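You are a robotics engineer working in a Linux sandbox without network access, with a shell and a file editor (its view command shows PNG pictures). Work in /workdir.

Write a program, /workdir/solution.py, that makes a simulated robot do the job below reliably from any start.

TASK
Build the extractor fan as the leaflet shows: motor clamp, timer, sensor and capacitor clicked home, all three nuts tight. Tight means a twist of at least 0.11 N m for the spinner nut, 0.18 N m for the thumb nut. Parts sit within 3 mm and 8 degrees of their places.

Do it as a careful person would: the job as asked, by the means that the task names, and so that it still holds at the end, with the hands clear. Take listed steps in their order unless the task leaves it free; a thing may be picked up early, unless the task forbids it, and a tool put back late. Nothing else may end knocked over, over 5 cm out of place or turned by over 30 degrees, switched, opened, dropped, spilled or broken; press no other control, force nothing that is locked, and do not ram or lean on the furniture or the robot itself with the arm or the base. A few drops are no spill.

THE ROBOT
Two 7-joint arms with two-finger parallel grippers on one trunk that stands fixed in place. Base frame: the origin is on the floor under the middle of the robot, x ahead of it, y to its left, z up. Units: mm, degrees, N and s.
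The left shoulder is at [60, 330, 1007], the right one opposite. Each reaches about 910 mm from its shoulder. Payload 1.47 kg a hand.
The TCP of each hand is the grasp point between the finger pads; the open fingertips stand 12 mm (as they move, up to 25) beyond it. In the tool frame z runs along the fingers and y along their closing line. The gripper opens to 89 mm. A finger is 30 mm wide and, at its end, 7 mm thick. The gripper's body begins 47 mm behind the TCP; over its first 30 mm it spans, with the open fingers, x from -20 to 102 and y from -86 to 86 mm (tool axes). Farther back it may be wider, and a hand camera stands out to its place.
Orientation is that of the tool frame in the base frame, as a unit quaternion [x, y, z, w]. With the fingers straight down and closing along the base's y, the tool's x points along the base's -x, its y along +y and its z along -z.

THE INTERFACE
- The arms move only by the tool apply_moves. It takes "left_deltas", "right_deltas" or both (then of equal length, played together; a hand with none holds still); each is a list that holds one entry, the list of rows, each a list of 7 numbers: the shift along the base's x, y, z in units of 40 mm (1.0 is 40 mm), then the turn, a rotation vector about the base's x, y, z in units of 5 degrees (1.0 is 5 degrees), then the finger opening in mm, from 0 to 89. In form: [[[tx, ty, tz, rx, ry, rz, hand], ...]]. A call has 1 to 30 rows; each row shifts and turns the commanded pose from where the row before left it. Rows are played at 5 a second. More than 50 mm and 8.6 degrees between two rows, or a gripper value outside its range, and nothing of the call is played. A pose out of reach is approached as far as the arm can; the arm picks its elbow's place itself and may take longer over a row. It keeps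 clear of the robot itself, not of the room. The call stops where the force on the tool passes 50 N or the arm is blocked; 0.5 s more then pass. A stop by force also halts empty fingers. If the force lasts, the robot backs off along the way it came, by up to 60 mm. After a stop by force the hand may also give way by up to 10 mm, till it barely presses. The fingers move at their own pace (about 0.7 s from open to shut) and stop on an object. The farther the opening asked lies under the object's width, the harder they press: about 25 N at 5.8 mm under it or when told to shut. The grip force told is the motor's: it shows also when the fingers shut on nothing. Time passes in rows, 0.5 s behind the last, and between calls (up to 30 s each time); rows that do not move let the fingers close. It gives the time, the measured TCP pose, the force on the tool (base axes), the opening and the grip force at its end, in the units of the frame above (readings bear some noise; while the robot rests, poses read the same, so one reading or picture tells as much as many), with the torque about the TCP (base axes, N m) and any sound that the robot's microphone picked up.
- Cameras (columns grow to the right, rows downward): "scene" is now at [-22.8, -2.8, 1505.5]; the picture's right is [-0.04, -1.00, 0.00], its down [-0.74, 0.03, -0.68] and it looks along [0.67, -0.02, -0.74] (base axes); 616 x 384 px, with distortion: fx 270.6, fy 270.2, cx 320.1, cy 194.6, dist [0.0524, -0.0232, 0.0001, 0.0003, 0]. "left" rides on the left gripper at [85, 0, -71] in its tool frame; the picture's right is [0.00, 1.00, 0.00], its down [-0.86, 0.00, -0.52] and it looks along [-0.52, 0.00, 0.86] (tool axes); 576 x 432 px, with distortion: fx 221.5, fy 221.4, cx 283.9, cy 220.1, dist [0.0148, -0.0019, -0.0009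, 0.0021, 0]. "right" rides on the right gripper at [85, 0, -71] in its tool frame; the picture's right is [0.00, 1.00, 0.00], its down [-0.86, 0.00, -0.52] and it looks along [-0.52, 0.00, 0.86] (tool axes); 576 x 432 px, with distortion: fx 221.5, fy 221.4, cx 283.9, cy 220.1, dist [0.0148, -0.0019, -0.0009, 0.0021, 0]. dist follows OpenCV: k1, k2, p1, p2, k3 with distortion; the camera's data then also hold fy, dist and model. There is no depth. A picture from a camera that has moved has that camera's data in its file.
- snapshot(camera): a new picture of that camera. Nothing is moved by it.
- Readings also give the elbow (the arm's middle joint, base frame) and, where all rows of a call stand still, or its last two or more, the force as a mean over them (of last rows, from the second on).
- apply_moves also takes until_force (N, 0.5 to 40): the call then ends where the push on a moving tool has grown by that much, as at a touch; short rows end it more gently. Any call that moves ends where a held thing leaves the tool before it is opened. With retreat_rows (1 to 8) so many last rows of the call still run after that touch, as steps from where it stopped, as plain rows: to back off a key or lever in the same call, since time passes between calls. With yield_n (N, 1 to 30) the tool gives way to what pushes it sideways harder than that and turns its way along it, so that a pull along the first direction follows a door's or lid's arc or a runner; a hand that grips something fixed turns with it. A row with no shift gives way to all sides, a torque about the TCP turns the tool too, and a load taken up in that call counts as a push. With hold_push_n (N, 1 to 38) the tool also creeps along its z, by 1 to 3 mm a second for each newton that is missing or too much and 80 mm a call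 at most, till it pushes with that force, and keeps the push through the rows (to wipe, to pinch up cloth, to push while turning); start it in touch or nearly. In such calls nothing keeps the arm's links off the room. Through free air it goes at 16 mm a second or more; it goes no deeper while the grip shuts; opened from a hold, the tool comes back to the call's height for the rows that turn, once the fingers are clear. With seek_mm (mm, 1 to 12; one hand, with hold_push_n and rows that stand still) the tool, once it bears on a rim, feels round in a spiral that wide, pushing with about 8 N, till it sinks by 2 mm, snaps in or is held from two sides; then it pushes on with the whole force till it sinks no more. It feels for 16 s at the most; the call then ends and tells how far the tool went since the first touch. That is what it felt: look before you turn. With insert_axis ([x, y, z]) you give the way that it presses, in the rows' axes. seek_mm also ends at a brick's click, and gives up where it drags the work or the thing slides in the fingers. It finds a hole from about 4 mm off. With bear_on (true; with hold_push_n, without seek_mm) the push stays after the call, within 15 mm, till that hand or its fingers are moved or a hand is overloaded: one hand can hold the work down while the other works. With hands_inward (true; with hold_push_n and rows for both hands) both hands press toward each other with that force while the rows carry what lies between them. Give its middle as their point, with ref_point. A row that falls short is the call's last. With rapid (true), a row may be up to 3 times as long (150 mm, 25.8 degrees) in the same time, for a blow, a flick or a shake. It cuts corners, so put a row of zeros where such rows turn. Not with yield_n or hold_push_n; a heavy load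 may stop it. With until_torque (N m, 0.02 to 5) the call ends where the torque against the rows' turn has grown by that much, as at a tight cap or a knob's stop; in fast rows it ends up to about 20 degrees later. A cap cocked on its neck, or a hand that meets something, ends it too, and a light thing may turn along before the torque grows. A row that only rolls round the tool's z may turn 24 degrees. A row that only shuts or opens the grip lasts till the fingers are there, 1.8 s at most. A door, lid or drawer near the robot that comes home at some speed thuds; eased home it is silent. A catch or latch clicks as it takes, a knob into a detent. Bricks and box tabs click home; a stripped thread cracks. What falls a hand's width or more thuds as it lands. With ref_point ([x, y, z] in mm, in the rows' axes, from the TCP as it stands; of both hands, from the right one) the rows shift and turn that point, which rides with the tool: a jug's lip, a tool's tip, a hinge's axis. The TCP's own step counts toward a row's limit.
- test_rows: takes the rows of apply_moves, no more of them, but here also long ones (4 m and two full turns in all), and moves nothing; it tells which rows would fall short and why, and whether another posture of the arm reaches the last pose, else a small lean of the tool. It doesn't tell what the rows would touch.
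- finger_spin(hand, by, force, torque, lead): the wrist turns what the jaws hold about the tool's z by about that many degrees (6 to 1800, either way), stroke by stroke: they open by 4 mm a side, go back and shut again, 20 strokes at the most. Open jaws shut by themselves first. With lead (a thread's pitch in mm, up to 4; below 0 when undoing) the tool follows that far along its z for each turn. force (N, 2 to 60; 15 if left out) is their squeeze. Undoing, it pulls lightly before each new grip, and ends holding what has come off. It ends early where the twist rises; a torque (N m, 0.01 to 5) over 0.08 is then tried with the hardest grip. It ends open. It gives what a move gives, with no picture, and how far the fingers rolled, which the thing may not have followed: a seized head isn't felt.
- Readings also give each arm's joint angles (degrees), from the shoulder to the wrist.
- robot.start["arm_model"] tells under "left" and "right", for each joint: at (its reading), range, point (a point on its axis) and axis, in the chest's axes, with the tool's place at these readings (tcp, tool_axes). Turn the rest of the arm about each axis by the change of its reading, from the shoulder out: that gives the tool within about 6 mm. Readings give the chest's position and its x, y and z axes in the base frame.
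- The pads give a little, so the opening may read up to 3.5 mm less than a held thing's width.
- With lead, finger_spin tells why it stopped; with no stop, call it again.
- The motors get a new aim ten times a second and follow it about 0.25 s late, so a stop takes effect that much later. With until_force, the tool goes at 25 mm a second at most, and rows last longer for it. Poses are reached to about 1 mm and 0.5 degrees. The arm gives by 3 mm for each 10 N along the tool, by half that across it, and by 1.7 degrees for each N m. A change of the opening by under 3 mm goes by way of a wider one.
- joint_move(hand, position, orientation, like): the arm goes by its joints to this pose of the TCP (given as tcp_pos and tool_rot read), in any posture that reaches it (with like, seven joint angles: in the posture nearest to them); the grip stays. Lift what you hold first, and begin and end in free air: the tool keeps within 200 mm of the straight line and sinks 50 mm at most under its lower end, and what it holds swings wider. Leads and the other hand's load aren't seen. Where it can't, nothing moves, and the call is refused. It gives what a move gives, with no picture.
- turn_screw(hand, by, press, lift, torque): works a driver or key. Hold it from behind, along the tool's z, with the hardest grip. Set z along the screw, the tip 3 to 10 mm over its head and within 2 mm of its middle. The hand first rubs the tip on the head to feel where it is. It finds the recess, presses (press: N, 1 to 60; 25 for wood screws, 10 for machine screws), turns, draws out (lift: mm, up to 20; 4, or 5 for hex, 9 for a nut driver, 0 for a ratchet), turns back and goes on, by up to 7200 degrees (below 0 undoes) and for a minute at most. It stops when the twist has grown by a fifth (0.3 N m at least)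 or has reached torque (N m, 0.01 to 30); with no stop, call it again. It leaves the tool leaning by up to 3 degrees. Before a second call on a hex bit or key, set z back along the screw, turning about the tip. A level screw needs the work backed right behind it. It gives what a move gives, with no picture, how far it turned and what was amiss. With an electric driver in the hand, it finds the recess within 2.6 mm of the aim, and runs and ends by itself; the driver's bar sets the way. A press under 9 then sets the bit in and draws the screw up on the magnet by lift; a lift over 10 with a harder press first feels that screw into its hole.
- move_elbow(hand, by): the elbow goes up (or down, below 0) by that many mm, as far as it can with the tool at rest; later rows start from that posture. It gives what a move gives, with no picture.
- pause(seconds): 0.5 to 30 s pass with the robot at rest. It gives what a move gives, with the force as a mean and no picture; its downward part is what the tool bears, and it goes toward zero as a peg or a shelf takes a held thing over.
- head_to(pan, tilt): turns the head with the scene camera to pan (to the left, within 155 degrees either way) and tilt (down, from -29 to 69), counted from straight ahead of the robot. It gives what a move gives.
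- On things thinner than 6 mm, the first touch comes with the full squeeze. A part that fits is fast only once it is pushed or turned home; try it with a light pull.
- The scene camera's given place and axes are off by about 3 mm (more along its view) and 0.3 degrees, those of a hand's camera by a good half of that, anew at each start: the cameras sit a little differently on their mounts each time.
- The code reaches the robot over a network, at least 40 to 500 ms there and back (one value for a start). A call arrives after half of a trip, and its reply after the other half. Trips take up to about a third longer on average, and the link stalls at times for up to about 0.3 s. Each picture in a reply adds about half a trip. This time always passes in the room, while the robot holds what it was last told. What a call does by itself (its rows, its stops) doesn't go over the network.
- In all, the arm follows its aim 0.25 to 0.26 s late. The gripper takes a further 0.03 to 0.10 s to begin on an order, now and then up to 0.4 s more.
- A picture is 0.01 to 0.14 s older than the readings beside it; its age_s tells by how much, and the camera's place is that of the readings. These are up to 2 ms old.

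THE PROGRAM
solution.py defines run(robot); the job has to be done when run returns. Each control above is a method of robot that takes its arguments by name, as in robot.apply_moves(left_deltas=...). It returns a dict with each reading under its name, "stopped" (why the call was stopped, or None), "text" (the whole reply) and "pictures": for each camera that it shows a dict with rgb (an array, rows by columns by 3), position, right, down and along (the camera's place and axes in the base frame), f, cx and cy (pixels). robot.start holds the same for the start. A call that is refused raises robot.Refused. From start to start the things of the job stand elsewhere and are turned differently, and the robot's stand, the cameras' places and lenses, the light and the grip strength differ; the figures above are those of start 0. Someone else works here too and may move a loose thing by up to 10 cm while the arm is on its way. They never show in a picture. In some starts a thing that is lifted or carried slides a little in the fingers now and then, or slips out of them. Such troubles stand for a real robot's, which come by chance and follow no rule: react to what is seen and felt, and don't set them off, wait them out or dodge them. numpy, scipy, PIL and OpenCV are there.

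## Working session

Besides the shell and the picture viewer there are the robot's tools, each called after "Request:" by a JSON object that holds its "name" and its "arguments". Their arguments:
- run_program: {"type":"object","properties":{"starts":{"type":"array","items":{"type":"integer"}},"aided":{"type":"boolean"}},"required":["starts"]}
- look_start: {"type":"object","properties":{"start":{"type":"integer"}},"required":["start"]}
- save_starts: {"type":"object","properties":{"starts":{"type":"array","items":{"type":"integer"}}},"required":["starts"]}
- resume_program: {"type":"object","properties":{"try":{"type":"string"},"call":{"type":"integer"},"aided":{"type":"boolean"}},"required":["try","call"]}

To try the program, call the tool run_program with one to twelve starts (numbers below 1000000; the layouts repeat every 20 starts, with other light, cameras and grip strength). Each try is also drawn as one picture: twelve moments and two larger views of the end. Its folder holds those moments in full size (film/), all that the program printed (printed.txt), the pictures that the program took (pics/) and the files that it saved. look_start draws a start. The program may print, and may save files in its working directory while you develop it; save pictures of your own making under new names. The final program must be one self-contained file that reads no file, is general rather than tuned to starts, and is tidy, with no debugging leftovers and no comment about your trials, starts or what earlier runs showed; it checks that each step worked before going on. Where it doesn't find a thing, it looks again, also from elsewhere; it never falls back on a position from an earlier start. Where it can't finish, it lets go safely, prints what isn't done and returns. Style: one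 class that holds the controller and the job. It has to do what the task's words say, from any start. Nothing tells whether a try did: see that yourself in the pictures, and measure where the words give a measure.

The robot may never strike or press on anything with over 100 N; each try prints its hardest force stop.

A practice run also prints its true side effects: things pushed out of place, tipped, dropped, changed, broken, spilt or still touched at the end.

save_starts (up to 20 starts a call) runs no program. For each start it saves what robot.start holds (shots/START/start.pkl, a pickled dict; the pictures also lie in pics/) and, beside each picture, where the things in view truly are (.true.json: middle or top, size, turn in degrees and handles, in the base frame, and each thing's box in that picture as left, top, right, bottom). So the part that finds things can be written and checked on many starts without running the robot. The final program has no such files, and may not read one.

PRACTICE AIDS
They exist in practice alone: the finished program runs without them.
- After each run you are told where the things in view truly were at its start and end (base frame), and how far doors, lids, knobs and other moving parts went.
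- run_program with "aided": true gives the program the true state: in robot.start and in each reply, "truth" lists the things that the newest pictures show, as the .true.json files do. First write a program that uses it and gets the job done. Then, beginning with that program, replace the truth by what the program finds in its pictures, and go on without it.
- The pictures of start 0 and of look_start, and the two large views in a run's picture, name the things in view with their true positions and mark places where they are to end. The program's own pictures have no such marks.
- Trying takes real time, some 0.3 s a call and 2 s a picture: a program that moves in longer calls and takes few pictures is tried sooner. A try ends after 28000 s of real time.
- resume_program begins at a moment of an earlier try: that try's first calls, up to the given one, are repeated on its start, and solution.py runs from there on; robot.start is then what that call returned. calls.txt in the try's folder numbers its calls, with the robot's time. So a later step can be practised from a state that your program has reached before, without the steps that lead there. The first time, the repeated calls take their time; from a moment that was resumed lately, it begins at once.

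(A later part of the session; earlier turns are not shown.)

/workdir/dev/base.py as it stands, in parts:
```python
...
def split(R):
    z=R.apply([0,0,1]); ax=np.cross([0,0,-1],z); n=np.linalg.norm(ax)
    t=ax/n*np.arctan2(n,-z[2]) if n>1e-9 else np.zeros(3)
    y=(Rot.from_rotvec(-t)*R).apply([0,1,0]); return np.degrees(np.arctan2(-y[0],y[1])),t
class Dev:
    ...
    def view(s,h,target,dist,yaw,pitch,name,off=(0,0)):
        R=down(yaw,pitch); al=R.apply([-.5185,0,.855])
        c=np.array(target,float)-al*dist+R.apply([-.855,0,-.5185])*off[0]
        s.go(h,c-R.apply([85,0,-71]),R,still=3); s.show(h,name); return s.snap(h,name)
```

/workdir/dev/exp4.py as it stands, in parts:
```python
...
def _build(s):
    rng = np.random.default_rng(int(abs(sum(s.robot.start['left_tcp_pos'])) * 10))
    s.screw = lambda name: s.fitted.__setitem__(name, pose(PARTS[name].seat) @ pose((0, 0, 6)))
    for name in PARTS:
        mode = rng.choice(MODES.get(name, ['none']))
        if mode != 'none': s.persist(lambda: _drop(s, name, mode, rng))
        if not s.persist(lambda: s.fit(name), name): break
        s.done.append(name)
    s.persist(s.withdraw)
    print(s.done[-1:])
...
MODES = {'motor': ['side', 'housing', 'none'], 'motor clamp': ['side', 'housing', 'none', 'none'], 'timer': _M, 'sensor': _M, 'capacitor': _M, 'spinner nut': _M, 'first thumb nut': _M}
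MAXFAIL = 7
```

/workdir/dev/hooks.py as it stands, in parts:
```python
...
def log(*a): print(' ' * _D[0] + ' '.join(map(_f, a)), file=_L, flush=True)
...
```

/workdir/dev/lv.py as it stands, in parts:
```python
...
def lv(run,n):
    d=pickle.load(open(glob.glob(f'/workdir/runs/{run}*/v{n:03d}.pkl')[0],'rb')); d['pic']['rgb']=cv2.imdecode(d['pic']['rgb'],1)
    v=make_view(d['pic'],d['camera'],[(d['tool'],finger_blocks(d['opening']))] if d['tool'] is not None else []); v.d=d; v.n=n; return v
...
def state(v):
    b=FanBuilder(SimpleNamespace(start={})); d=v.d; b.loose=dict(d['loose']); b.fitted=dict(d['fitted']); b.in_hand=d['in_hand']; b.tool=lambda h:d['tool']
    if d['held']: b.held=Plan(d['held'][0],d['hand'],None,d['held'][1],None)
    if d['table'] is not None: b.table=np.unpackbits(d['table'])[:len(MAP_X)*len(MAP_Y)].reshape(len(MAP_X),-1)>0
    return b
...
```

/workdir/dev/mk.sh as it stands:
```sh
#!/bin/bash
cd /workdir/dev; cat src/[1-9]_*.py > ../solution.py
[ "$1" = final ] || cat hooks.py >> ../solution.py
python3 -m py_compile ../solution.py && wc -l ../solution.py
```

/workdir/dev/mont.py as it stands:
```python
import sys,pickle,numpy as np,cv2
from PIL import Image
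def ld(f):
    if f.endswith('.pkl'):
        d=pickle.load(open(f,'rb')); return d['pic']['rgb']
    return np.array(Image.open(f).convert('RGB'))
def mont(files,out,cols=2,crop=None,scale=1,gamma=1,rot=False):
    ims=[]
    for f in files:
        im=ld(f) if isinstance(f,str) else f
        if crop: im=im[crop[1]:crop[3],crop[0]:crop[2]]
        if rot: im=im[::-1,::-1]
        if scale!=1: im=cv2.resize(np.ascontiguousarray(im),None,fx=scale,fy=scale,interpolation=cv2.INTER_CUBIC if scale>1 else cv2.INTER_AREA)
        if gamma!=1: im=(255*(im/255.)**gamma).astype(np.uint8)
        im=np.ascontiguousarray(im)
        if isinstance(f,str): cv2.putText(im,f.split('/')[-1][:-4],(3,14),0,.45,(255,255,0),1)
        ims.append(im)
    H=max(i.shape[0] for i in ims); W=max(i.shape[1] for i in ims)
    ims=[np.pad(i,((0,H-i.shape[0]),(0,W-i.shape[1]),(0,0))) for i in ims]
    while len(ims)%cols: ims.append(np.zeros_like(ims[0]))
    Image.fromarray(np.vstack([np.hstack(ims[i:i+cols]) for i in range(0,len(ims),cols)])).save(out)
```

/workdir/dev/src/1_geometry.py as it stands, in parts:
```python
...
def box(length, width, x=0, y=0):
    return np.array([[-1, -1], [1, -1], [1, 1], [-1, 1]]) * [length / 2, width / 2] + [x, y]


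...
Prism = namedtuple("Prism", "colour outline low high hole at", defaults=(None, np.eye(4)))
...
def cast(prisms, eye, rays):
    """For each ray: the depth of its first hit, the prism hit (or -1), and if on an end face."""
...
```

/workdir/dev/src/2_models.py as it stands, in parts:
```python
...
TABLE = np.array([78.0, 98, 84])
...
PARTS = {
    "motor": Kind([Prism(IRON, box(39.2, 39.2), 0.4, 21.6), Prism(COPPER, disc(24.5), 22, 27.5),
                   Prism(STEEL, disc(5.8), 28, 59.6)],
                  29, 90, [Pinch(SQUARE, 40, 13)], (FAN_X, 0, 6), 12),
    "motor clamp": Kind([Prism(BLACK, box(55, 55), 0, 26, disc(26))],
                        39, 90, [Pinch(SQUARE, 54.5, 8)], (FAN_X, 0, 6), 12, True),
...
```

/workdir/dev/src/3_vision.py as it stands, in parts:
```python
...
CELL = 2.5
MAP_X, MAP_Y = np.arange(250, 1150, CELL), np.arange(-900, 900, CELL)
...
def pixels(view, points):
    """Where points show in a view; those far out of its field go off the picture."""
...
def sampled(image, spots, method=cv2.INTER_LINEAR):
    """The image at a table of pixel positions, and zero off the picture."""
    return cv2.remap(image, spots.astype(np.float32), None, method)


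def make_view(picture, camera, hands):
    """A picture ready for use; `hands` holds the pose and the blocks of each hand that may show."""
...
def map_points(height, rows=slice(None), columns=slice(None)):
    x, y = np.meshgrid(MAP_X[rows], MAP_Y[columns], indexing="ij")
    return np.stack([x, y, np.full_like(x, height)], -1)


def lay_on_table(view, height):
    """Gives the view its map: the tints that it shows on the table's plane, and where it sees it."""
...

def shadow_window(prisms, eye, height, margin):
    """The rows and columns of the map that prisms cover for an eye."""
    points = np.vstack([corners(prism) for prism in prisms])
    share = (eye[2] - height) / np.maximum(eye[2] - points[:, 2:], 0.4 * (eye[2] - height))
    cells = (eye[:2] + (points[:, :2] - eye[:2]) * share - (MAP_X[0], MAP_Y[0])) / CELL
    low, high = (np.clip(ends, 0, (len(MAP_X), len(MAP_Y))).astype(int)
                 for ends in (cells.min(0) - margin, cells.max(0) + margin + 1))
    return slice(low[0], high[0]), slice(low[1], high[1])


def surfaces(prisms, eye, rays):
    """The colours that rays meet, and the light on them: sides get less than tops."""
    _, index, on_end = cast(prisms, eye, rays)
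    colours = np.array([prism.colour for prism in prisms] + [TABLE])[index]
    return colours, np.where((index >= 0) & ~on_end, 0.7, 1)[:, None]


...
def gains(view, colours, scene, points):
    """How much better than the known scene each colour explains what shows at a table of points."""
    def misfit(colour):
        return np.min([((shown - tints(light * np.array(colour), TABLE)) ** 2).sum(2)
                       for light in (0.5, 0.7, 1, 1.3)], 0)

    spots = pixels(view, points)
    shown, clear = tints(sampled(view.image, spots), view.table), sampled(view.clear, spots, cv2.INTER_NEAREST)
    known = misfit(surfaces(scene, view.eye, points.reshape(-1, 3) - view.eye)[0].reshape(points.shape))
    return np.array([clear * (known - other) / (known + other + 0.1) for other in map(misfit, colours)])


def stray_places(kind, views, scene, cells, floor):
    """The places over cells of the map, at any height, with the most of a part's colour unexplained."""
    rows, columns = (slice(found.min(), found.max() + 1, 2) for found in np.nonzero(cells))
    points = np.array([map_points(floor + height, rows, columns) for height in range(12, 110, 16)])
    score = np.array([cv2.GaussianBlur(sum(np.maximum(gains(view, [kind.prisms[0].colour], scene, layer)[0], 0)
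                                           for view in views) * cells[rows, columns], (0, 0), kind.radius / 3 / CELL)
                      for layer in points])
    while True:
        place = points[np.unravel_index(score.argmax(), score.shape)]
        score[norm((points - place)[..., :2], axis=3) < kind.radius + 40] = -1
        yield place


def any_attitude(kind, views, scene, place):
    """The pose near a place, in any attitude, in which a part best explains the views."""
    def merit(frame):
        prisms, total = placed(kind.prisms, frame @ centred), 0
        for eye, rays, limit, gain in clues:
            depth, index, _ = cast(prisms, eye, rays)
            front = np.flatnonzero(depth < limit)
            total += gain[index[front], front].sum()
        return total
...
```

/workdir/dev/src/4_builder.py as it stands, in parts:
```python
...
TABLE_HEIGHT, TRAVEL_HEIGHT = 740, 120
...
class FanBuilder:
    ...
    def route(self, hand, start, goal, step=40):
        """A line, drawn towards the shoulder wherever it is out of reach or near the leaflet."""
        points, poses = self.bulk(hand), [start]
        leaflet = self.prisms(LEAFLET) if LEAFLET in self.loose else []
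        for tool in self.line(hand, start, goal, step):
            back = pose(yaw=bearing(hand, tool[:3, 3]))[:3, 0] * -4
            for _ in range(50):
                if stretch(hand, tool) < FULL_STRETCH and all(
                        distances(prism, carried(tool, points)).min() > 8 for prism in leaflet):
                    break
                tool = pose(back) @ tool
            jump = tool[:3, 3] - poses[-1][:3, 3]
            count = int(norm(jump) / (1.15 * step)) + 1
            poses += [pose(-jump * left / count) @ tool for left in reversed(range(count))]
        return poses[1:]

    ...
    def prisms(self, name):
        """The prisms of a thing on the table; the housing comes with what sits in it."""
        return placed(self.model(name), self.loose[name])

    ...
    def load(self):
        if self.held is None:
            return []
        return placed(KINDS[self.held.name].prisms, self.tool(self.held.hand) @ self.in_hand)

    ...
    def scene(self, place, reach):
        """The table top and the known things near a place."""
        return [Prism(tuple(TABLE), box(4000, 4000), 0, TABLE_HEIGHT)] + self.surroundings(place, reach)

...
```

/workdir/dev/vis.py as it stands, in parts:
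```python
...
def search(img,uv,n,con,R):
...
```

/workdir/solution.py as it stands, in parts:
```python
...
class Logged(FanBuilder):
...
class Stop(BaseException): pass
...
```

Request:
{"name": "run_program", "arguments": {"starts": [60,61,62,66,68,69,72,73], "aided": true}}

```text
start 60: the program ran to its end; ended at 1553 s after 548 calls; force stops 0; side effects: none; picture: runs/017_start60/film.png
truly, at the start (base frame, mm): fan housing middle [685.0, -146.0, 787.0], turned -92.0 degrees; fan motor middle [564.0, 22.0, 770.0], turned 174.0 degrees; impeller middle [749.0, 49.0, 751.0], turned 121.0 degrees; duct ring middle [731.0, 285.0, 775.0], turned -156.0 degrees; fan grille middle [811.0, -381.0, 751.0], turned 92.0 degrees; motor clamp middle [602.0, 184.0, 753.0], turned 175.0 degrees; timer module middle [644.0, -434.0, 758.0], turned 10.0 degrees; humidity sensor middle [539.0, -197.0, 758.0], turned 43.0 degrees; capacitor middle [779.0, -529.0, 760.0], turned 155.0 degrees; spinner nut middle [730.0, 139.0, 748.0], turned 78.0 degrees; thumb nut middle [594.0, -308.0, 748.0], turned -153.0 degrees; thumb nut middle [694.0, -335.0, 748.0], turned 65.0 degrees
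truly, at the end (base frame, mm): fan housing middle [685.0, -146.0, 787.0], turned -92.0 degrees; fan motor middle [573.0, -144.0, 770.0], turned 137.0 degrees; impeller middle [749.0, 49.0, 751.0], turned 121.0 degrees; duct ring middle [731.0, 285.0, 775.0], turned -156.0 degrees; fan grille middle [811.0, -381.0, 751.0], turned 92.0 degrees; motor clamp middle [602.0, 184.0, 753.0], turned 175.0 degrees; timer module middle [644.0, -434.0, 758.0], turned 10.0 degrees; humidity sensor middle [539.0, -197.0, 758.0], turned 43.0 degrees; capacitor middle [779.0, -529.0, 760.0], turned 155.0 degrees; spinner nut middle [730.0, 139.0, 748.0], turned 78.0 degrees; thumb nut middle [594.0, -308.0, 748.0], turned -153.0 degrees; thumb nut middle [694.0, -335.0, 748.0], turned 65.0 degrees
the fallen motor was not found
the fallen motor was not found
the fallen motor was not found
the fallen motor was not found
the fallen motor was not found
the fallen motor was not found
STOP

start 61: the program ran to its end; ended at 1686 s after 555 calls; force stops 0; side effects: none; picture: runs/017_start61/film.png
truly, at the start (base frame, mm): fan housing middle [652.0, -156.0, 787.0], turned -4.0 degrees; fan motor middle [486.0, -101.0, 770.0], turned -99.0 degrees; impeller middle [501.0, 12.0, 751.0], turned 79.0 degrees; duct ring middle [551.0, 192.0, 775.0], turned 145.0 degrees; fan grille middle [689.0, -429.0, 751.0], turned -37.0 degrees; motor clamp middle [631.0, 57.0, 753.0], turned 130.0 degrees; timer module middle [442.0, -488.0, 758.0], turned 95.0 degrees; humidity sensor middle [560.0, -639.0, 758.0], turned 61.0 degrees; capacitor middle [460.0, -356.0, 760.0], turned 175.0 degrees; spinner nut middle [442.0, 114.0, 748.0], turned 8.0 degrees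; thumb nut middle [521.0, -344.0, 748.0], turned -130.0 degrees; thumb nut middle [496.0, -610.0, 748.0], turned -84.0 degrees
truly, at the end (base frame, mm): fan housing middle [652.0, -156.0, 787.0], turned -4.0 degrees; fan motor middle [693.0, -157.0, 787.0], turned -70.0 degrees; impeller middle [501.0, 12.0, 751.0], turned 79.0 degrees; duct ring middle [551.0, 192.0, 775.0], turned 145.0 degrees; fan grille middle [689.0, -429.0, 751.0], turned -37.0 degrees; motor clamp middle [631.0, 57.0, 753.0], turned 130.0 degrees; timer module middle [442.0, -488.0, 758.0], turned 95.0 degrees; humidity sensor middle [560.0, -639.0, 758.0], turned 61.0 degrees; capacitor middle [460.0, -356.0, 760.0], turned 175.0 degrees; spinner nut middle [442.0, 114.0, 748.0], turned 8.0 degrees; thumb nut middle [521.0, -344.0, 748.0], turned -130.0 degrees; thumb nut middle [496.0, -610.0, 748.0], turned -84.0 degrees
the fallen motor was not found
the fallen motor was not found
the right arm fell short
the fallen motor was not found
the fallen motor was not found
the fallen motor was not found
STOP

start 62: the program ran to its end; ended at 1585 s after 548 calls; force stops 0; side effects: none; picture: runs/017_start62/film.png
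truly, at the start (base frame, mm): fan housing middle [597.0, -96.0, 787.0], turned -82.0 degrees; fan motor middle [466.0, 268.0, 770.0], turned 4.0 degrees; impeller middle [677.0, 109.0, 751.0], turned -101.0 degrees; duct ring middle [704.0, 316.0, 775.0], turned -166.0 degrees; fan grille middle [747.0, -359.0, 751.0], turned 88.0 degrees; motor clamp middle [509.0, 88.0, 753.0], turned -68.0 degrees; timer module middle [546.0, -345.0, 758.0], turned -72.0 degrees; humidity sensor middle [714.0, -583.0, 758.0], turned -154.0 degrees; capacitor middle [634.0, -500.0, 760.0], turned 55.0 degrees; spinner nut middle [564.0, 221.0, 748.0], turned -133.0 degrees; thumb nut middle [776.0, -155.0, 748.0], turned 93.0 degrees; thumb nut middle [516.0, -405.0, 748.0], turned -29.0 degrees
truly, at the end (base frame, mm): fan housing middle [597.0, -96.0, 787.0], turned -82.0 degrees; fan motor middle [488.0, -151.0, 760.0], turned -156.0 degrees; impeller middle [677.0, 109.0, 751.0], turned -101.0 degrees; duct ring middle [704.0, 316.0, 775.0], turned -166.0 degrees; fan grille middle [747.0, -359.0, 751.0], turned 88.0 degrees; motor clamp middle [509.0, 88.0, 753.0], turned -68.0 degrees; timer module middle [546.0, -345.0, 758.0], turned -72.0 degrees; humidity sensor middle [714.0, -583.0, 758.0], turned -154.0 degrees; capacitor middle [634.0, -500.0, 760.0], turned 55.0 degrees; spinner nut middle [564.0, 221.0, 748.0], turned -133.0 degrees; thumb nut middle [776.0, -155.0, 748.0], turned 93.0 degrees; thumb nut middle [516.0, -405.0, 748.0], turned -29.0 degrees
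the fallen motor was not found
the fallen motor was not found
the fallen motor was not found
the fallen motor was not found
the fallen motor was not found
the fallen motor was not found
STOP

start 66: the program ran to its end; ended at 1596 s after 554 calls; force stops 0; side effects: none; picture: runs/017_start66/film.png
truly, at the start (base frame, mm): fan housing middle [647.0, -129.0, 787.0], turned -2.0 degrees; fan motor middle [702.0, 250.0, 770.0], turned 32.0 degrees; impeller middle [694.0, 89.0, 751.0], turned 43.0 degrees; duct ring middle [524.0, 71.0, 775.0], turned 99.0 degrees; fan grille middle [693.0, -318.0, 751.0], turned -19.0 degrees; motor clamp middle [489.0, 202.0, 753.0], turned -124.0 degrees; timer module middle [518.0, -276.0, 758.0], turned -49.0 degrees; humidity sensor middle [444.0, -549.0, 758.0], turned -175.0 degrees; capacitor middle [518.0, -374.0, 760.0], turned 153.0 degrees; spinner nut middle [465.0, -172.0, 748.0], turned 113.0 degrees; thumb nut middle [515.0, -504.0, 748.0], turned 2.0 degrees; thumb nut middle [601.0, -464.0, 748.0], turned 87.0 degrees
truly, at the end (base frame, mm): fan housing middle [639.0, -135.0, 787.0], turned -1.0 degrees; fan motor middle [537.0, -52.0, 761.0], turned 75.0 degrees; impeller middle [694.0, 89.0, 751.0], turned 43.0 degrees; duct ring middle [524.0, 71.0, 775.0], turned 99.0 degrees; fan grille middle [693.0, -318.0, 751.0], turned -19.0 degrees; motor clamp middle [489.0, 202.0, 753.0], turned -124.0 degrees; timer module middle [518.0, -276.0, 758.0], turned -49.0 degrees; humidity sensor middle [444.0, -549.0, 758.0], turned -175.0 degrees; capacitor middle [518.0, -374.0, 760.0], turned 153.0 degrees; spinner nut middle [465.0, -172.0, 748.0], turned 113.0 degrees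; thumb nut middle [515.0, -504.0, 748.0], turned 2.0 degrees; thumb nut middle [601.0, -464.0, 748.0], turned 87.0 degrees
the fallen motor was not found
the fallen motor was not found
the fallen motor was not found
the fallen motor was not found
the fallen motor was not found
the fallen motor was not found
STOP

start 68: the program ran to its end; ended at 1146 s after 388 calls; force stops 0; side effects: none; picture: runs/017_start68/film.png
truly, at the start (base frame, mm): fan housing middle [603.0, 10.0, 787.0], turned 35.0 degrees; fan motor middle [575.0, 244.0, 770.0], turned 160.0 degrees; impeller middle [666.0, 222.0, 751.0], turned 2.0 degrees; duct ring middle [731.0, 407.0, 775.0], turned 2.0 degrees; fan grille middle [762.0, -257.0, 751.0], turned -21.0 degrees; motor clamp middle [542.0, 369.0, 753.0], turned 99.0 degrees; timer module middle [822.0, -80.0, 758.0], turned 132.0 degrees; humidity sensor middle [808.0, -393.0, 758.0], turned 38.0 degrees; capacitor middle [568.0, -228.0, 760.0], turned -69.0 degrees; spinner nut middle [501.0, 190.0, 748.0], turned -82.0 degrees; thumb nut middle [589.0, -433.0, 748.0], turned 170.0 degrees; thumb nut middle [507.0, -201.0, 748.0], turned 179.0 degrees
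truly, at the end (base frame, mm): fan housing middle [603.0, 10.0, 787.0], turned 35.0 degrees; fan motor middle [462.0, 163.0, 760.0], turned 16.0 degrees; impeller middle [666.0, 222.0, 751.0], turned 2.0 degrees; duct ring middle [731.0, 407.0, 775.0], turned 2.0 degrees; fan grille middle [762.0, -257.0, 751.0], turned -21.0 degrees; motor clamp middle [542.0, 369.0, 753.0], turned 99.0 degrees; timer module middle [822.0, -80.0, 758.0], turned 132.0 degrees; humidity sensor middle [808.0, -393.0, 758.0], turned 38.0 degrees; capacitor middle [568.0, -228.0, 760.0], turned -69.0 degrees; spinner nut middle [501.0, 190.0, 748.0], turned -82.0 degrees; thumb nut middle [589.0, -433.0, 748.0], turned 170.0 degrees; thumb nut middle [507.0, -201.0, 748.0], turned 179.0 degrees
the motor slipped out of the fingers
the left arm fell short
the left arm fell short
the left arm fell short
the left arm fell short
the left arm fell short
STOP

start 69: the program ran to its end; ended at 1632 s after 505 calls; force stops 0; side effects: none; picture: runs/017_start69/film.png
truly, at the start (base frame, mm): fan housing middle [640.0, -187.0, 787.0], turned 9.0 degrees; fan motor middle [678.0, 61.0, 770.0], turned 167.0 degrees; impeller middle [524.0, 33.0, 751.0], turned -6.0 degrees; duct ring middle [683.0, 186.0, 775.0], turned 26.0 degrees; fan grille middle [744.0, -458.0, 751.0], turned 52.0 degrees; motor clamp middle [600.0, 339.0, 753.0], turned -139.0 degrees; timer module middle [679.0, -24.0, 758.0], turned -85.0 degrees; humidity sensor middle [611.0, -366.0, 758.0], turned -20.0 degrees; capacitor middle [551.0, -451.0, 760.0], turned -118.0 degrees; spinner nut middle [631.0, -58.0, 748.0], turned 56.0 degrees; thumb nut middle [553.0, -331.0, 748.0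], turned -127.0 degrees; thumb nut middle [527.0, -388.0, 748.0], turned 163.0 degrees
truly, at the end (base frame, mm): fan housing middle [640.0, -187.0, 787.0], turned 9.0 degrees; fan motor middle [581.0, -81.0, 760.0], turned -36.0 degrees; impeller middle [524.0, 33.0, 751.0], turned -6.0 degrees; duct ring middle [683.0, 186.0, 775.0], turned 26.0 degrees; fan grille middle [744.0, -458.0, 751.0], turned 52.0 degrees; motor clamp middle [600.0, 339.0, 753.0], turned -139.0 degrees; timer module middle [679.0, -24.0, 758.0], turned -85.0 degrees; humidity sensor middle [611.0, -366.0, 758.0], turned -20.0 degrees; capacitor middle [551.0, -451.0, 760.0], turned -118.0 degrees; spinner nut middle [631.0, -58.0, 748.0], turned 56.0 degrees; thumb nut middle [553.0, -331.0, 748.0], turned -127.0 degrees; thumb nut middle [527.0, -388.0, 748.0], turned 163.0 degrees
the fallen motor was not found
the fallen motor was not found
the fallen motor was not found
the fallen motor was not found
the fallen motor was not found
the right arm fell short
STOP

start 72: the program ran to its end; ended at 1687 s after 539 calls; force stops 0; side effects: none; picture: runs/017_start72/film.png
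truly, at the start (base frame, mm): fan housing middle [620.0, -142.0, 787.0], turned -172.0 degrees; fan motor middle [581.0, 78.0, 770.0], turned 131.0 degrees; impeller middle [687.0, 65.0, 751.0], turned -75.0 degrees; duct ring middle [643.0, 280.0, 775.0], turned 24.0 degrees; fan grille middle [816.0, -457.0, 751.0], turned -12.0 degrees; motor clamp middle [528.0, 237.0, 753.0], turned 0.0 degrees; timer module middle [567.0, -361.0, 758.0], turned 93.0 degrees; humidity sensor middle [707.0, -398.0, 758.0], turned -175.0 degrees; capacitor middle [651.0, -497.0, 760.0], turned 84.0 degrees; spinner nut middle [493.0, 17.0, 748.0], turned -161.0 degrees; thumb nut middle [635.0, -613.0, 748.0], turned -67.0 degrees; thumb nut middle [708.0, -311.0, 748.0], turned -5.0 degrees
truly, at the end (base frame, mm): fan housing middle [620.0, -142.0, 787.0], turned -172.0 degrees; fan motor middle [565.0, -201.0, 788.0], turned 106.0 degrees; impeller middle [687.0, 65.0, 751.0], turned -75.0 degrees; duct ring middle [643.0, 280.0, 775.0], turned 24.0 degrees; fan grille middle [816.0, -457.0, 751.0], turned -12.0 degrees; motor clamp middle [528.0, 237.0, 753.0], turned 0.0 degrees; timer module middle [567.0, -361.0, 758.0], turned 93.0 degrees; humidity sensor middle [707.0, -398.0, 758.0], turned -175.0 degrees; capacitor middle [651.0, -497.0, 760.0], turned 84.0 degrees; spinner nut middle [493.0, 17.0, 748.0], turned -161.0 degrees; thumb nut middle [635.0, -613.0, 748.0], turned -67.0 degrees; thumb nut middle [708.0, -311.0, 748.0], turned -5.0 degrees
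the fallen motor was not found
the fallen motor was not found
the fallen motor was not found
the fallen motor was not found
the fallen motor was not found
the fallen motor was not found
STOP

start 73: the program ran to its end; ended at 1485 s after 550 calls; force stops 0; side effects: none; picture: runs/017_start73/film.png
truly, at the start (base frame, mm): fan housing middle [497.0, 13.0, 787.0], turned 100.0 degrees; fan motor middle [738.0, 44.0, 770.0], turned -75.0 degrees; impeller middle [666.0, -80.0, 751.0], turned 70.0 degrees; duct ring middle [667.0, 331.0, 775.0], turned 88.0 degrees; fan grille middle [693.0, -250.0, 751.0], turned 67.0 degrees; motor clamp middle [474.0, 194.0, 753.0], turned -116.0 degrees; timer module middle [457.0, -308.0, 758.0], turned -126.0 degrees; humidity sensor middle [784.0, -502.0, 758.0], turned -134.0 degrees; capacitor middle [465.0, -150.0, 760.0], turned -66.0 degrees; spinner nut middle [624.0, 59.0, 748.0], turned 82.0 degrees; thumb nut middle [650.0, -406.0, 748.0], turned -10.0 degrees; thumb nut middle [521.0, -389.0, 748.0], turned -29.0 degrees
truly, at the end (base frame, mm): fan housing middle [496.0, 13.0, 787.0], turned 100.0 degrees; fan motor middle [606.0, 79.0, 770.0], turned 74.0 degrees; impeller middle [666.0, -80.0, 751.0], turned 70.0 degrees; duct ring middle [667.0, 331.0, 775.0], turned 88.0 degrees; fan grille middle [693.0, -250.0, 751.0], turned 67.0 degrees; motor clamp middle [474.0, 194.0, 753.0], turned -116.0 degrees; timer module middle [457.0, -308.0, 758.0], turned -126.0 degrees; humidity sensor middle [784.0, -502.0, 758.0], turned -134.0 degrees; capacitor middle [465.0, -150.0, 760.0], turned -66.0 degrees; spinner nut middle [632.0, 47.0, 748.0], turned 98.0 degrees;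 thumb nut middle [650.0, -406.0, 748.0], turned -10.0 degrees; thumb nut middle [521.0, -389.0, 748.0], turned -29.0 degrees
the fallen motor was not found
the fallen motor was not found
the fallen motor was not found
the fallen motor was not found
the fallen motor was not found
the fallen motor was not found
STOP
```

```bash
cd /workdir/runs; for r in 017*; do echo $r; grep -E "DROP|>inspect|INSPECT" $r/log.txt | head -5 | cut -c1-130 | sed 's/<0.0 0.0 0.0 y-0.0 t0.0>//'; done; grep -B14 -m1 INSPECT 017_start62/log.txt | cut -c1-150
```

```text
017_start60
DROP motor housing <571.8 -142.1 859.8 y-42.7 t0.3>
   >inspect motor [635.0, 540.0, 832.0] 
    INSPECT motor False 42 true [[[573.00 -144.00 770.00] 137.00 0]] cpu 3.71
   >inspect motor [550.0, 540.0, 832.0] 
    INSPECT motor False 51 true [[[573.00 -144.00 770.00] 137.00 0]] cpu 4.18
017_start61
DROP motor housing <694.7 -156.9 858.5 y15.2 t0.4>
   >inspect motor [605.0, 495.0, 832.0] 
    INSPECT motor False 42 true [[[693.00 -157.00 787.00] -70.00 3]] cpu 4.21
   >inspect motor [675.0, 495.0, 832.0] 
    INSPECT motor False 51 true [[[693.00 -157.00 787.00] -70.00 3]] cpu 3.97
017_start62
DROP motor housing <581.5 -122.3 858.5 y-40.9 t0.6>
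   >inspect motor [457.5, -790.0, 800.0] 
    INSPECT motor False 42 true [[[488.00 -151.00 760.00] -156.00 90]] cpu 4.09
   >inspect motor [567.5, 595.0, 816.0] 
    INSPECT motor False 51 true [[[488.00 -151.00 760.00] -156.00 90]] cpu 3.85
017_start66
DROP motor housing <554.8 -116.5 858.3 y-131.9 t0.4>
   >inspect motor [552.5, 592.5, 816.0] 
    INSPECT motor False 54 true [[[537.00 -52.00 761.00] 75.00 131]] cpu 4.32
   >inspect motor [622.5, 592.5, 816.0] 
    INSPECT motor False 63 true [[[537.00 -52.00 761.00] 75.00 131]] cpu 4.86
017_start68
   >inspect motor [632.5, -692.5, 816.0] 
    INSPECT motor False 40 true [[[462.00 163.00 760.00] 16.00 90]] cpu 4.58
   >inspect motor [702.5, -692.5, 816.0] 
    INSPECT motor False 49 true [[[462.00 163.00 760.00] 16.00 90]] cpu 4.45
   >inspect motor [447.5, -217.5, 848.0] 
017_start69
DROP motor housing <603.2 -108.3 859.8 y51.1 t0.2>
   >inspect motor [870.0, 557.5, 816.0] 
    INSPECT motor False 42 true [[[581.00 -81.00 760.00] -36.00 90]] cpu 4.29
   >inspect motor [690.0, 527.5, 832.0] 
    INSPECT motor False 51 true [[[581.00 -81.00 760.00] -36.00 90]] cpu 4.67
017_start72
DROP motor housing <563.8 -202.5 860.0 y-75.7 t0.5>
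   >inspect motor [567.5, -830.0, 784.0] 
    INSPECT motor False 38 true [[[565.00 -201.00 788.00] 106.00 0]] cpu 3.90
   >inspect motor [497.5, -830.0, 784.0] 
    INSPECT motor False 47 true [[[565.00 -201.00 788.00] 106.00 0]] cpu 3.76
017_start73
DROP motor housing <454.4 46.5 866.0 y-35.6 t15.5>
   >inspect motor [467.5, -742.5, 800.0] 
    INSPECT motor False 41 true [[[606.00 79.00 770.00] 74.00 0]] cpu 4.38
   >inspect motor [527.5, 652.5, 800.0] 
    INSPECT motor False 50 true [[[606.00 79.00 770.00] 74.00 0]] cpu 4.63
      TRUTH differs timer [546.00 -345.00 758.00] -72.00 0
      measure fan housing [1.08, -0.07, -2.28] [0.0, 0.0, 0.2] 0.78
    .35 apply t109 r n28 p[404.3, -789.1, 905.4] F[-0.2, 0.4, -0.2] M0.0 o88.6 q[-38, 24, -18, 97, 9, 60, 125] 
    look v36 right bias [-0.32, -0.93, 1.26]
    .37 apply t113 r n13 p[456.2, -840.3, 908.1] F[0.0, -1.1, -0.6] M-0.05 o88.6 q[-50, 38, -4, 73, 3, 69, 41] 
    look v38 right bias [-0.43, -0.65, 1.6]
    .39 apply t117 r n13 p[507.3, -791.6, 904.5] F[0.6, -0.3, -0.4] M0.01 o88.6 q[-55, 38, 13, 75, -9, 68, -37] 
    look v40 right bias [-0.35, -0.31, 1.0]
    .41 apply t121 r n13 p[462.2, -740.8, 907.5] F[-0.1, -0.2, 0.1] M-0.04 o88.6 q[-72, 26, 32, 96, -15, 62, -122] 
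    look v42 right bias [-0.47, -0.11, 1.05]
    measure motor [0.4, -0.83, 0.73] [2.51, 0.77, 1.83] 0.08
    measure motor [0.1, -0.62, -0.15] [0.1, -2.89, 0.98] 0.10
    measure motor [1.18, -0.86, 0.92] [0.48, -2.02, 0.74] 0.08
    measure motor [0.18, 0.41, 0.15] [-1.29, 3.63, 2.58] 0.07
    INSPECT motor False 42 true [[[488.00 -151.00 760.00] -156.00 90]] cpu 4.09
```

```bash
cd /workdir/dev && python3 - <<'E'
def rep(a,b):
    global s
    assert s.count(a)==1,(s.count(a),a)
    s=s.replace(a,b)
p='src/3_vision.py'; s=open(p).read()
rep('''    known = misfit(surfaces(scene, view.eye, points.reshape(-1, 3) - view.eye)[0].reshape(points.shape))
    return np.array([clear * (known - other) / (known + other + 0.1) for other in map(misfit, colours)])''','''    index = cast(scene, view.eye, points.reshape(-1, 3) - view.eye)[1].reshape(clear.shape)
    known = misfit(np.array([prism.colour for prism in scene])[index])
    return np.array([clear * (index >= 0) * (known - other) / (known + other + 0.1) for other in map(misfit, colours)])''')
rep('''def shadow_window(''','''def table_prism(cells, height):
    """A slab a little smaller than the table top."""
    hull = cv2.convexHull(cv2.findNonZero(cv2.erode(cells.astype(np.uint8), np.ones((5, 5)))), clockwise=True)
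    columns, rows = cv2.approxPolyDP(hull, 2, True)[:, 0].T
    return Prism(tuple(TABLE), np.c_[MAP_X[rows], MAP_Y[columns]], height - 1, height)


def shadow_window(''')
open(p,'w').write(s)
p='src/4_builder.py'; s=open(p).read()
rep("[Prism(tuple(TABLE), box(4000, 4000), 0, TABLE_HEIGHT)]","[table_prism(self.table, TABLE_HEIGHT)]")
open(p,'w').write(s)
E
cat > trough.py <<'E'
exec(open('/workdir/dev/lv.py').read().split("if __name__")[0])
import os,re
TN={'fan motor':'motor','motor clamp':'motor clamp','timer module':'timer','humidity sensor':'sensor','capacitor':'capacitor','impeller':'impeller','spinner nut':'spinner nut','duct ring':'duct ring','fan grille':'grille','thumb nut':'thumb nut'}
def sview(run,n):
    d=pickle.load(open(glob.glob(f'/workdir/runs/{run}*/s{n:03d}.pkl')[0],'rb')); d['pic']['rgb']=cv2.imdecode(d['pic']['rgb'],1)
    v=make_view(d['pic'],d['camera'],[]); v.clear=d['clear']; v.n=n; return v
def cases(pat):
    for r in sorted(glob.glob(f'/workdir/runs/{pat}*')):
        run=os.path.basename(r); L=open(r+'/log.txt').read().split('\n'); seen=set()
        for i,l in enumerate(L):
            m=re.search(r'>seek (.*)',l)
            if not m: continue
            looks=[]
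            for k in L[i+1:]:
                if '>inspect' in k: break
                q=re.search(r'look v(\d+)',k)
                if q: looks.append(int(q[1]))
            if len(looks)<2: continue
            t=next((re.search(r'true \[\[\[(\S+) (\S+) (\S+)\] (\S+) (\S+)\]',k) for k in L[i+1:] if 'INSPECT' in k),None)
            if not t or t[0] in seen: continue
            seen.add(t[0]); yield run,m[1],looks[:2],np.array([float(x) for x in t.groups()])
if __name__=='__main__':
  ims=[]
  for run,name,looks,t in cases(sys.argv[1]):
    vs=[sview(run,looks[1])]+[lv(run,n) for n in looks]
    for v in vs: lay_on_table(v,740)
    b=state(vs[2]); b.loose.pop(name,None); sc=b.scene(np.zeros(3),np.inf); t0=time.time()
    pl=list(islice(stray_places(PARTS[name],vs,sc,b.table,740),3))
    print(run,name,t,[int(norm((p-t[:3])[:2])) for p in pl],pl[0],'%.1fs'%(time.time()-t0),flush=True)
    if len(sys.argv)>2 and sys.argv[2] in run and not ims:
        for v in vs:
            g=gains(v,[PARTS[name].prisms[0].colour],sc,map_points(750))[0]; ims.append(cv2.cvtColor((127+127*g[::-1,::-1]).astype(np.uint8),cv2.COLOR_GRAY2RGB))
            ims.append(sampled(v.lens['rgb'],pixels(v,map_points(750)))[::-1,::-1].copy())
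  if ims: mont(ims,'/workdir/dev/t.png',2)
E
python3 trough.py 017 start60
```

```text
Traceback (most recent call last):
  File "/workdir/dev/trough.py", line 24, in <module>
    for run,name,looks,t in cases(sys.argv[1]):
                            ~~~~~^^^^^^^^^^^^^
  File "/workdir/dev/trough.py", line 21, in cases
    seen.add(t[0]); yield run,m[1],looks[:2],np.array([float(x) for x in t.groups()])
                                                       ~~~~~^^^
ValueError: could not convert string to float: '0]'
```

View /workdir/dev/t.png

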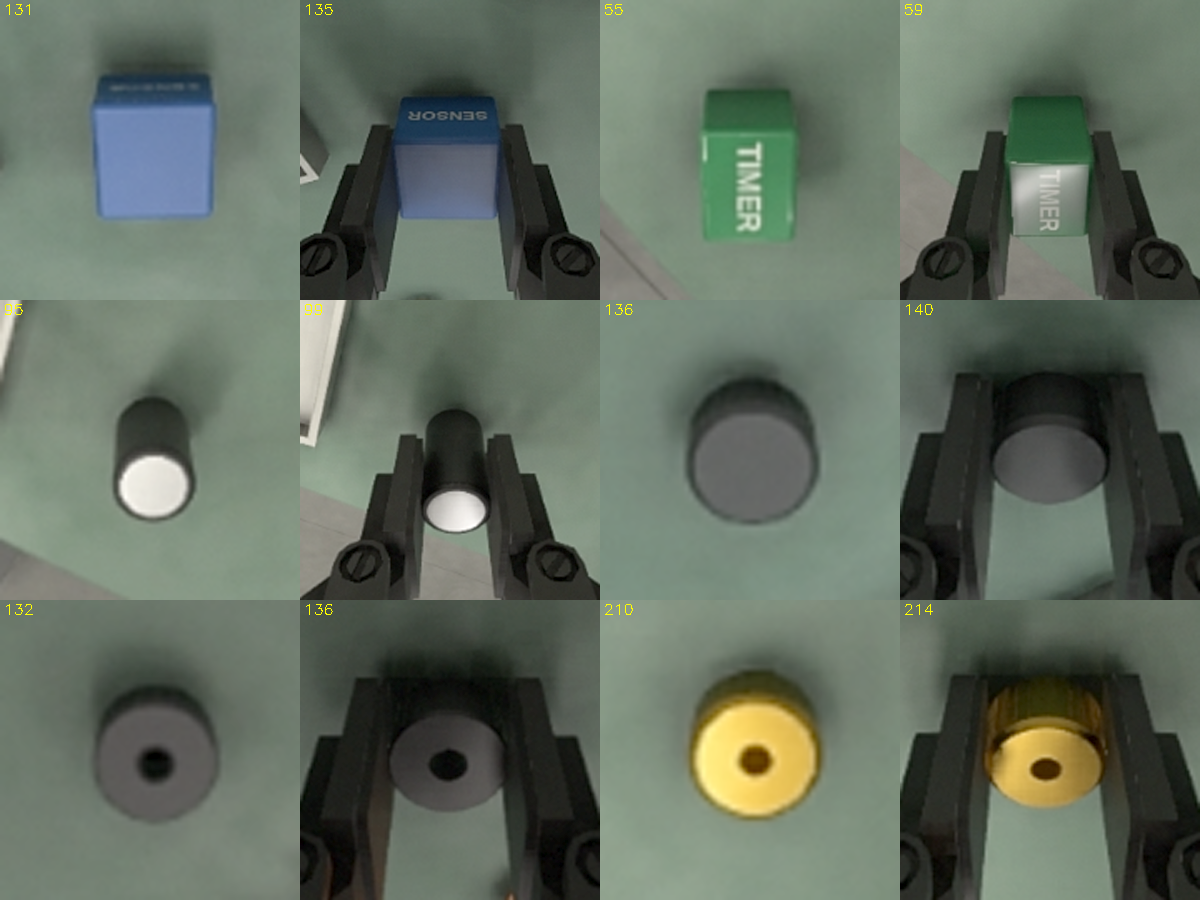

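```bash
cd /workdir/dev && sed -i 's/(\\S+) (\\S+)\\\]'"'"',k) for/(\\S+) (\\d+)\\]'"'"',k) for/' trough.py && python3 trough.py 017 start60
```

```text
017_start60 motor [ 573. -144.  770.  137.    0.] [2, 126, 144] [ 575. -145.  752.] 4.3s
017_start61 motor [ 693. -157.  787.  -70.    3.] [31, 270, 53] [ 710. -130.  768.] 3.9s
017_start62 motor [ 488. -151.  760. -156.   90.] [16, 334, 129] [ 487.5 -135.   768. ] 4.0s
017_start66 motor [537. -52. 761.  75. 131.] [11, 182, 253] [542.5 -62.5 768. ] 3.8s
017_start68 motor [462. 163. 760.  16.  90.] [11, 486, 191] [457.5 152.5 768. ] 3.6s
017_start69 motor [581. -81. 760. -36.  90.] [19, 159, 64] [595.  -67.5 784. ] 3.3s
017_start72 motor [ 565. -201.  788.  106.    0.] [8, 66, 74] [ 557.5 -205.   752. ] 3.4s
017_start73 motor [606.  79. 770.  74.   0.] [4, 184, 315] [602.5  82.5 752. ] 3.5s
```

View /workdir/dev/t.png

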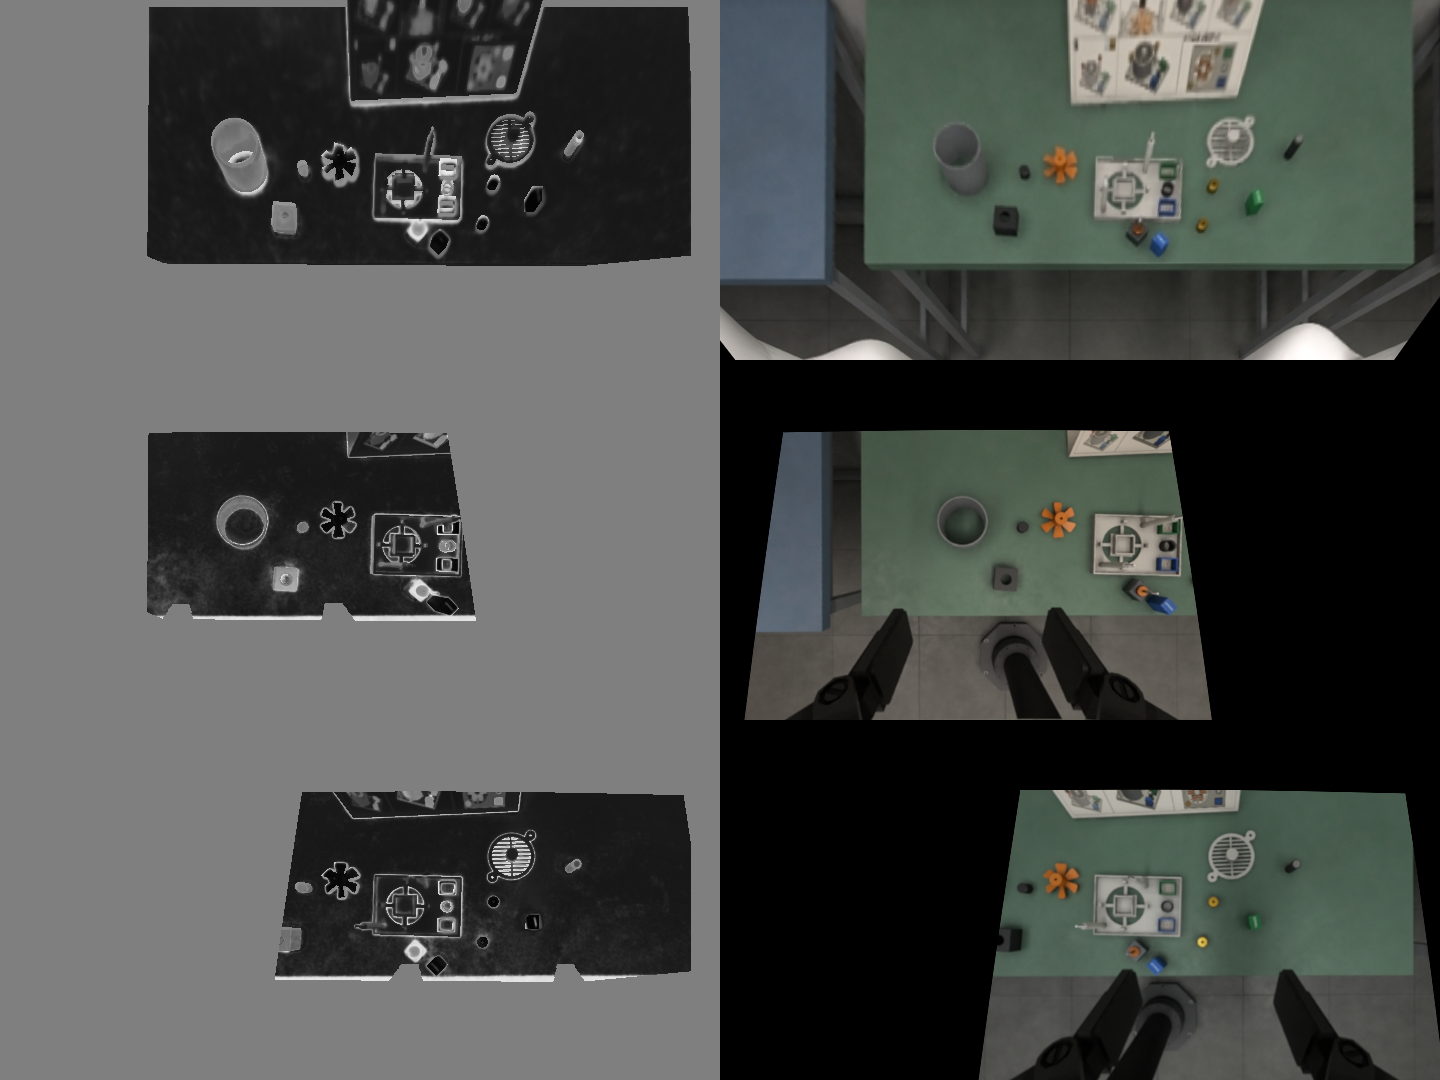

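```bash
cd /workdir/runs; grep -B3 -m2 "out of reach" 017_start68/log.txt | cut -c1-330;  grep -B3 -m1 "out of reach" 017_start61/log.txt | cut -c1-330; grep -B3 -m1 "out of reach" 017_start69/log.txt | cut -c1-330; grep -h -m1 -o "out of reach.*" 017_start68/calls.txt | head -2
```

```text
     .79 apply t235 r n16 p[396.8, -680.5, 1018.5] F[-0.8, -0.3, -0.5] M-0.01 o88.8 q[-79, 2, 33, 107, -1, 72, -1] 
    .80 apply t240 l n21 p[706.4, 587.7, 905.3] F[0.3, 0.2, 0.7] M0.0 o89.0 q[-24, 55, 5, 45, -4, 81, -131] 
    look v81 left bias [-0.65, 1.51, 0.65]
    .82 apply t244 l n13 p[715.4, 594.9, 907.3] F[0.4, 0.1, -0.8] M0.0 o89.0 q[-20, 63, -6, 29, 5, 88, -56] {'left hand out of reach, approached as far as the arm can': 'row 11 (row 11: the arm is stretched; short by 14.0 mm and 5.0 degrees)'}
--
     .139 apply t408 r n16 p[401.2, -678.3, 1019.5] F[0.0, 0.3, 0.0] M-0.01 o88.8 q[-66, 2, 20, 106, -1, 72, 0] 
    .140 apply t413 l n21 p[705.5, 588.1, 907.5] F[-0.9, 0.9, 0.4] M0.01 o89.0 q[-24, 54, 5, 46, -4, 80, -131] 
    look v141 left bias [-0.34, 1.21, 0.79]
    .142 apply t417 l n13 p[717.1, 593.6, 904.6] F[0.3, 0.3, 0.4] M0.02 o89.0 q[-20, 64, -6, 29, 5, 87, -56] {'left hand out of reach, approached as far as the arm can': 'row 11 (row 11: the arm is stretched; short by 14.0 mm and 5.0 degrees)'}
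     .217 apply t655 l n16 p[398.7, 680.9, 1017.9] F[-0.6, 0.0, 0.5] M0.03 o88.9 q[-22, 2, -25, 106, 1, 72, -2] 
    .218 apply t659 r n17 p[600.8, -780.1, 906.6] F[0.3, 0.9, 0.2] M0.02 o88.8 q[-34, 61, -19, 34, 17, 86, 127] 
    look v219 right bias [-1.0, 0.56, 1.09]
    .220 apply t663 r n13 p[606.9, -781.0, 905.7] F[-0.2, 0.1, -0.1] M0.02 o88.8 q[-37, 65, -10, 26, 9, 89, 63] {'right hand out of reach, approached as far as the arm can': 'row 10 (row 10: the arm is stretched; short by 22.0 mm and 7.0 degrees)'}
    .429 apply t1394 r n30 p[613.9, -752.0, 907.4] F[1.2, -0.3, -0.6] M0.03 o88.9 q[-36, 55, -4, 45, 3, 81, 108] 
    .430 apply t1396 r n4 p[617.9, -747.8, 906.8] F[0.1, 0.7, 0.3] M-0.02 o88.9 
    look v431 right bias [-1.36, 0.27, 0.98]
    .432 apply t1401 r n13 p[626.2, -753.2, 906.8] F[0.6, -0.7, -0.3] M0.04 o88.9 q[-37, 64, 2, 27, -2, 88, 58] {'right hand out of reach, approached as far as the arm can': 'row 11 (row 11: the arm is stretched; short by 21.0 mm and 7.0 degrees)'}
```

```bash
cd /workdir/dev && sed -i 's/cv2.erode(cells.astype(np.uint8), np.ones((5, 5)))/cv2.erode(cells.astype(np.uint8), np.ones((13, 13)))/; s/scene, layer)\[0\], 0)/scene, layer)[0], -0.3)/' src/3_vision.py && sed -i 's/for _ in range(50):/for _ in range(100):/' src/4_builder.py && python3 - <<'E'
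p='src/3_vision.py'; s=open(p).read()
a=s.index("    score = np.array([cv2.GaussianBlur(sum"); b=s.index("def any_attitude")
s=s[:a]+'''    votes = [sum(np.maximum(gains(view, [kind.prisms[0].colour], scene, layer)[0], -0.3) for view in views)
             for layer in points]
    score = np.array([cv2.GaussianBlur(vote, (0, 0), kind.radius / 4 / CELL) for vote in votes])
    score[:, ~cells[rows, columns]] = -np.inf
    while True:
        place = points[np.unravel_index(score.argmax(), score.shape)]
        score[norm((points - place)[..., :2], axis=3) < kind.radius + 40] = -np.inf
        yield place


'''+s[b:]
open(p,'w').write(s)
E
python3 trough.py 017
```

```text
017_start60 motor [ 573. -144.  770.  137.    0.] [2, 85, 322] [ 575. -145.  752.] 5.1s
017_start61 motor [ 693. -157.  787.  -70.    3.] [18, 270, 264] [ 710. -165.  768.] 5.8s
017_start62 motor [ 488. -151.  760. -156.   90.] [16, 331, 77] [ 487.5 -135.   768. ] 5.5s
017_start66 motor [537. -52. 761.  75. 131.] [11, 252, 144] [542.5 -62.5 768. ] 4.8s
017_start68 motor [462. 163. 760.  16.  90.] [17, 487, 1089] [447.5 152.5 768. ] 4.3s
017_start69 motor [581. -81. 760. -36.  90.] [19, 570, 162] [595.  -67.5 784. ] 4.3s
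017_start72 motor [ 565. -201.  788.  106.    0.] [4, 81, 326] [ 562.5 -205.   752. ] 4.1s
017_start73 motor [606.  79. 770.  74.   0.] [3, 522, 178] [607.5  82.5 752. ] 4.0s
```

```bash
cd /workdir/dev && sed -i "s/int(abs(sum(s.robot.start\['left_tcp_pos'\])) \* 10)/int(s.robot.start['pictures']['scene']['rgb'].sum())/; s/MAXFAIL = 7/MAXFAIL = 4/" exp4.py && cat >> exp4.py <<'E'
_seek = Logged.seek
def _seek2(s, name):
    try: return _seek(s, name)
    except RuntimeError as e:
        if 'not found' in str(e): raise Stop()
        raise
Logged.seek = _seek2
E
./mk.sh; cat exp4.py >> ../solution.py; rm -rf ../runs/00[2-9]* ../runs/010*
```

```text
1616 ../solution.py
```

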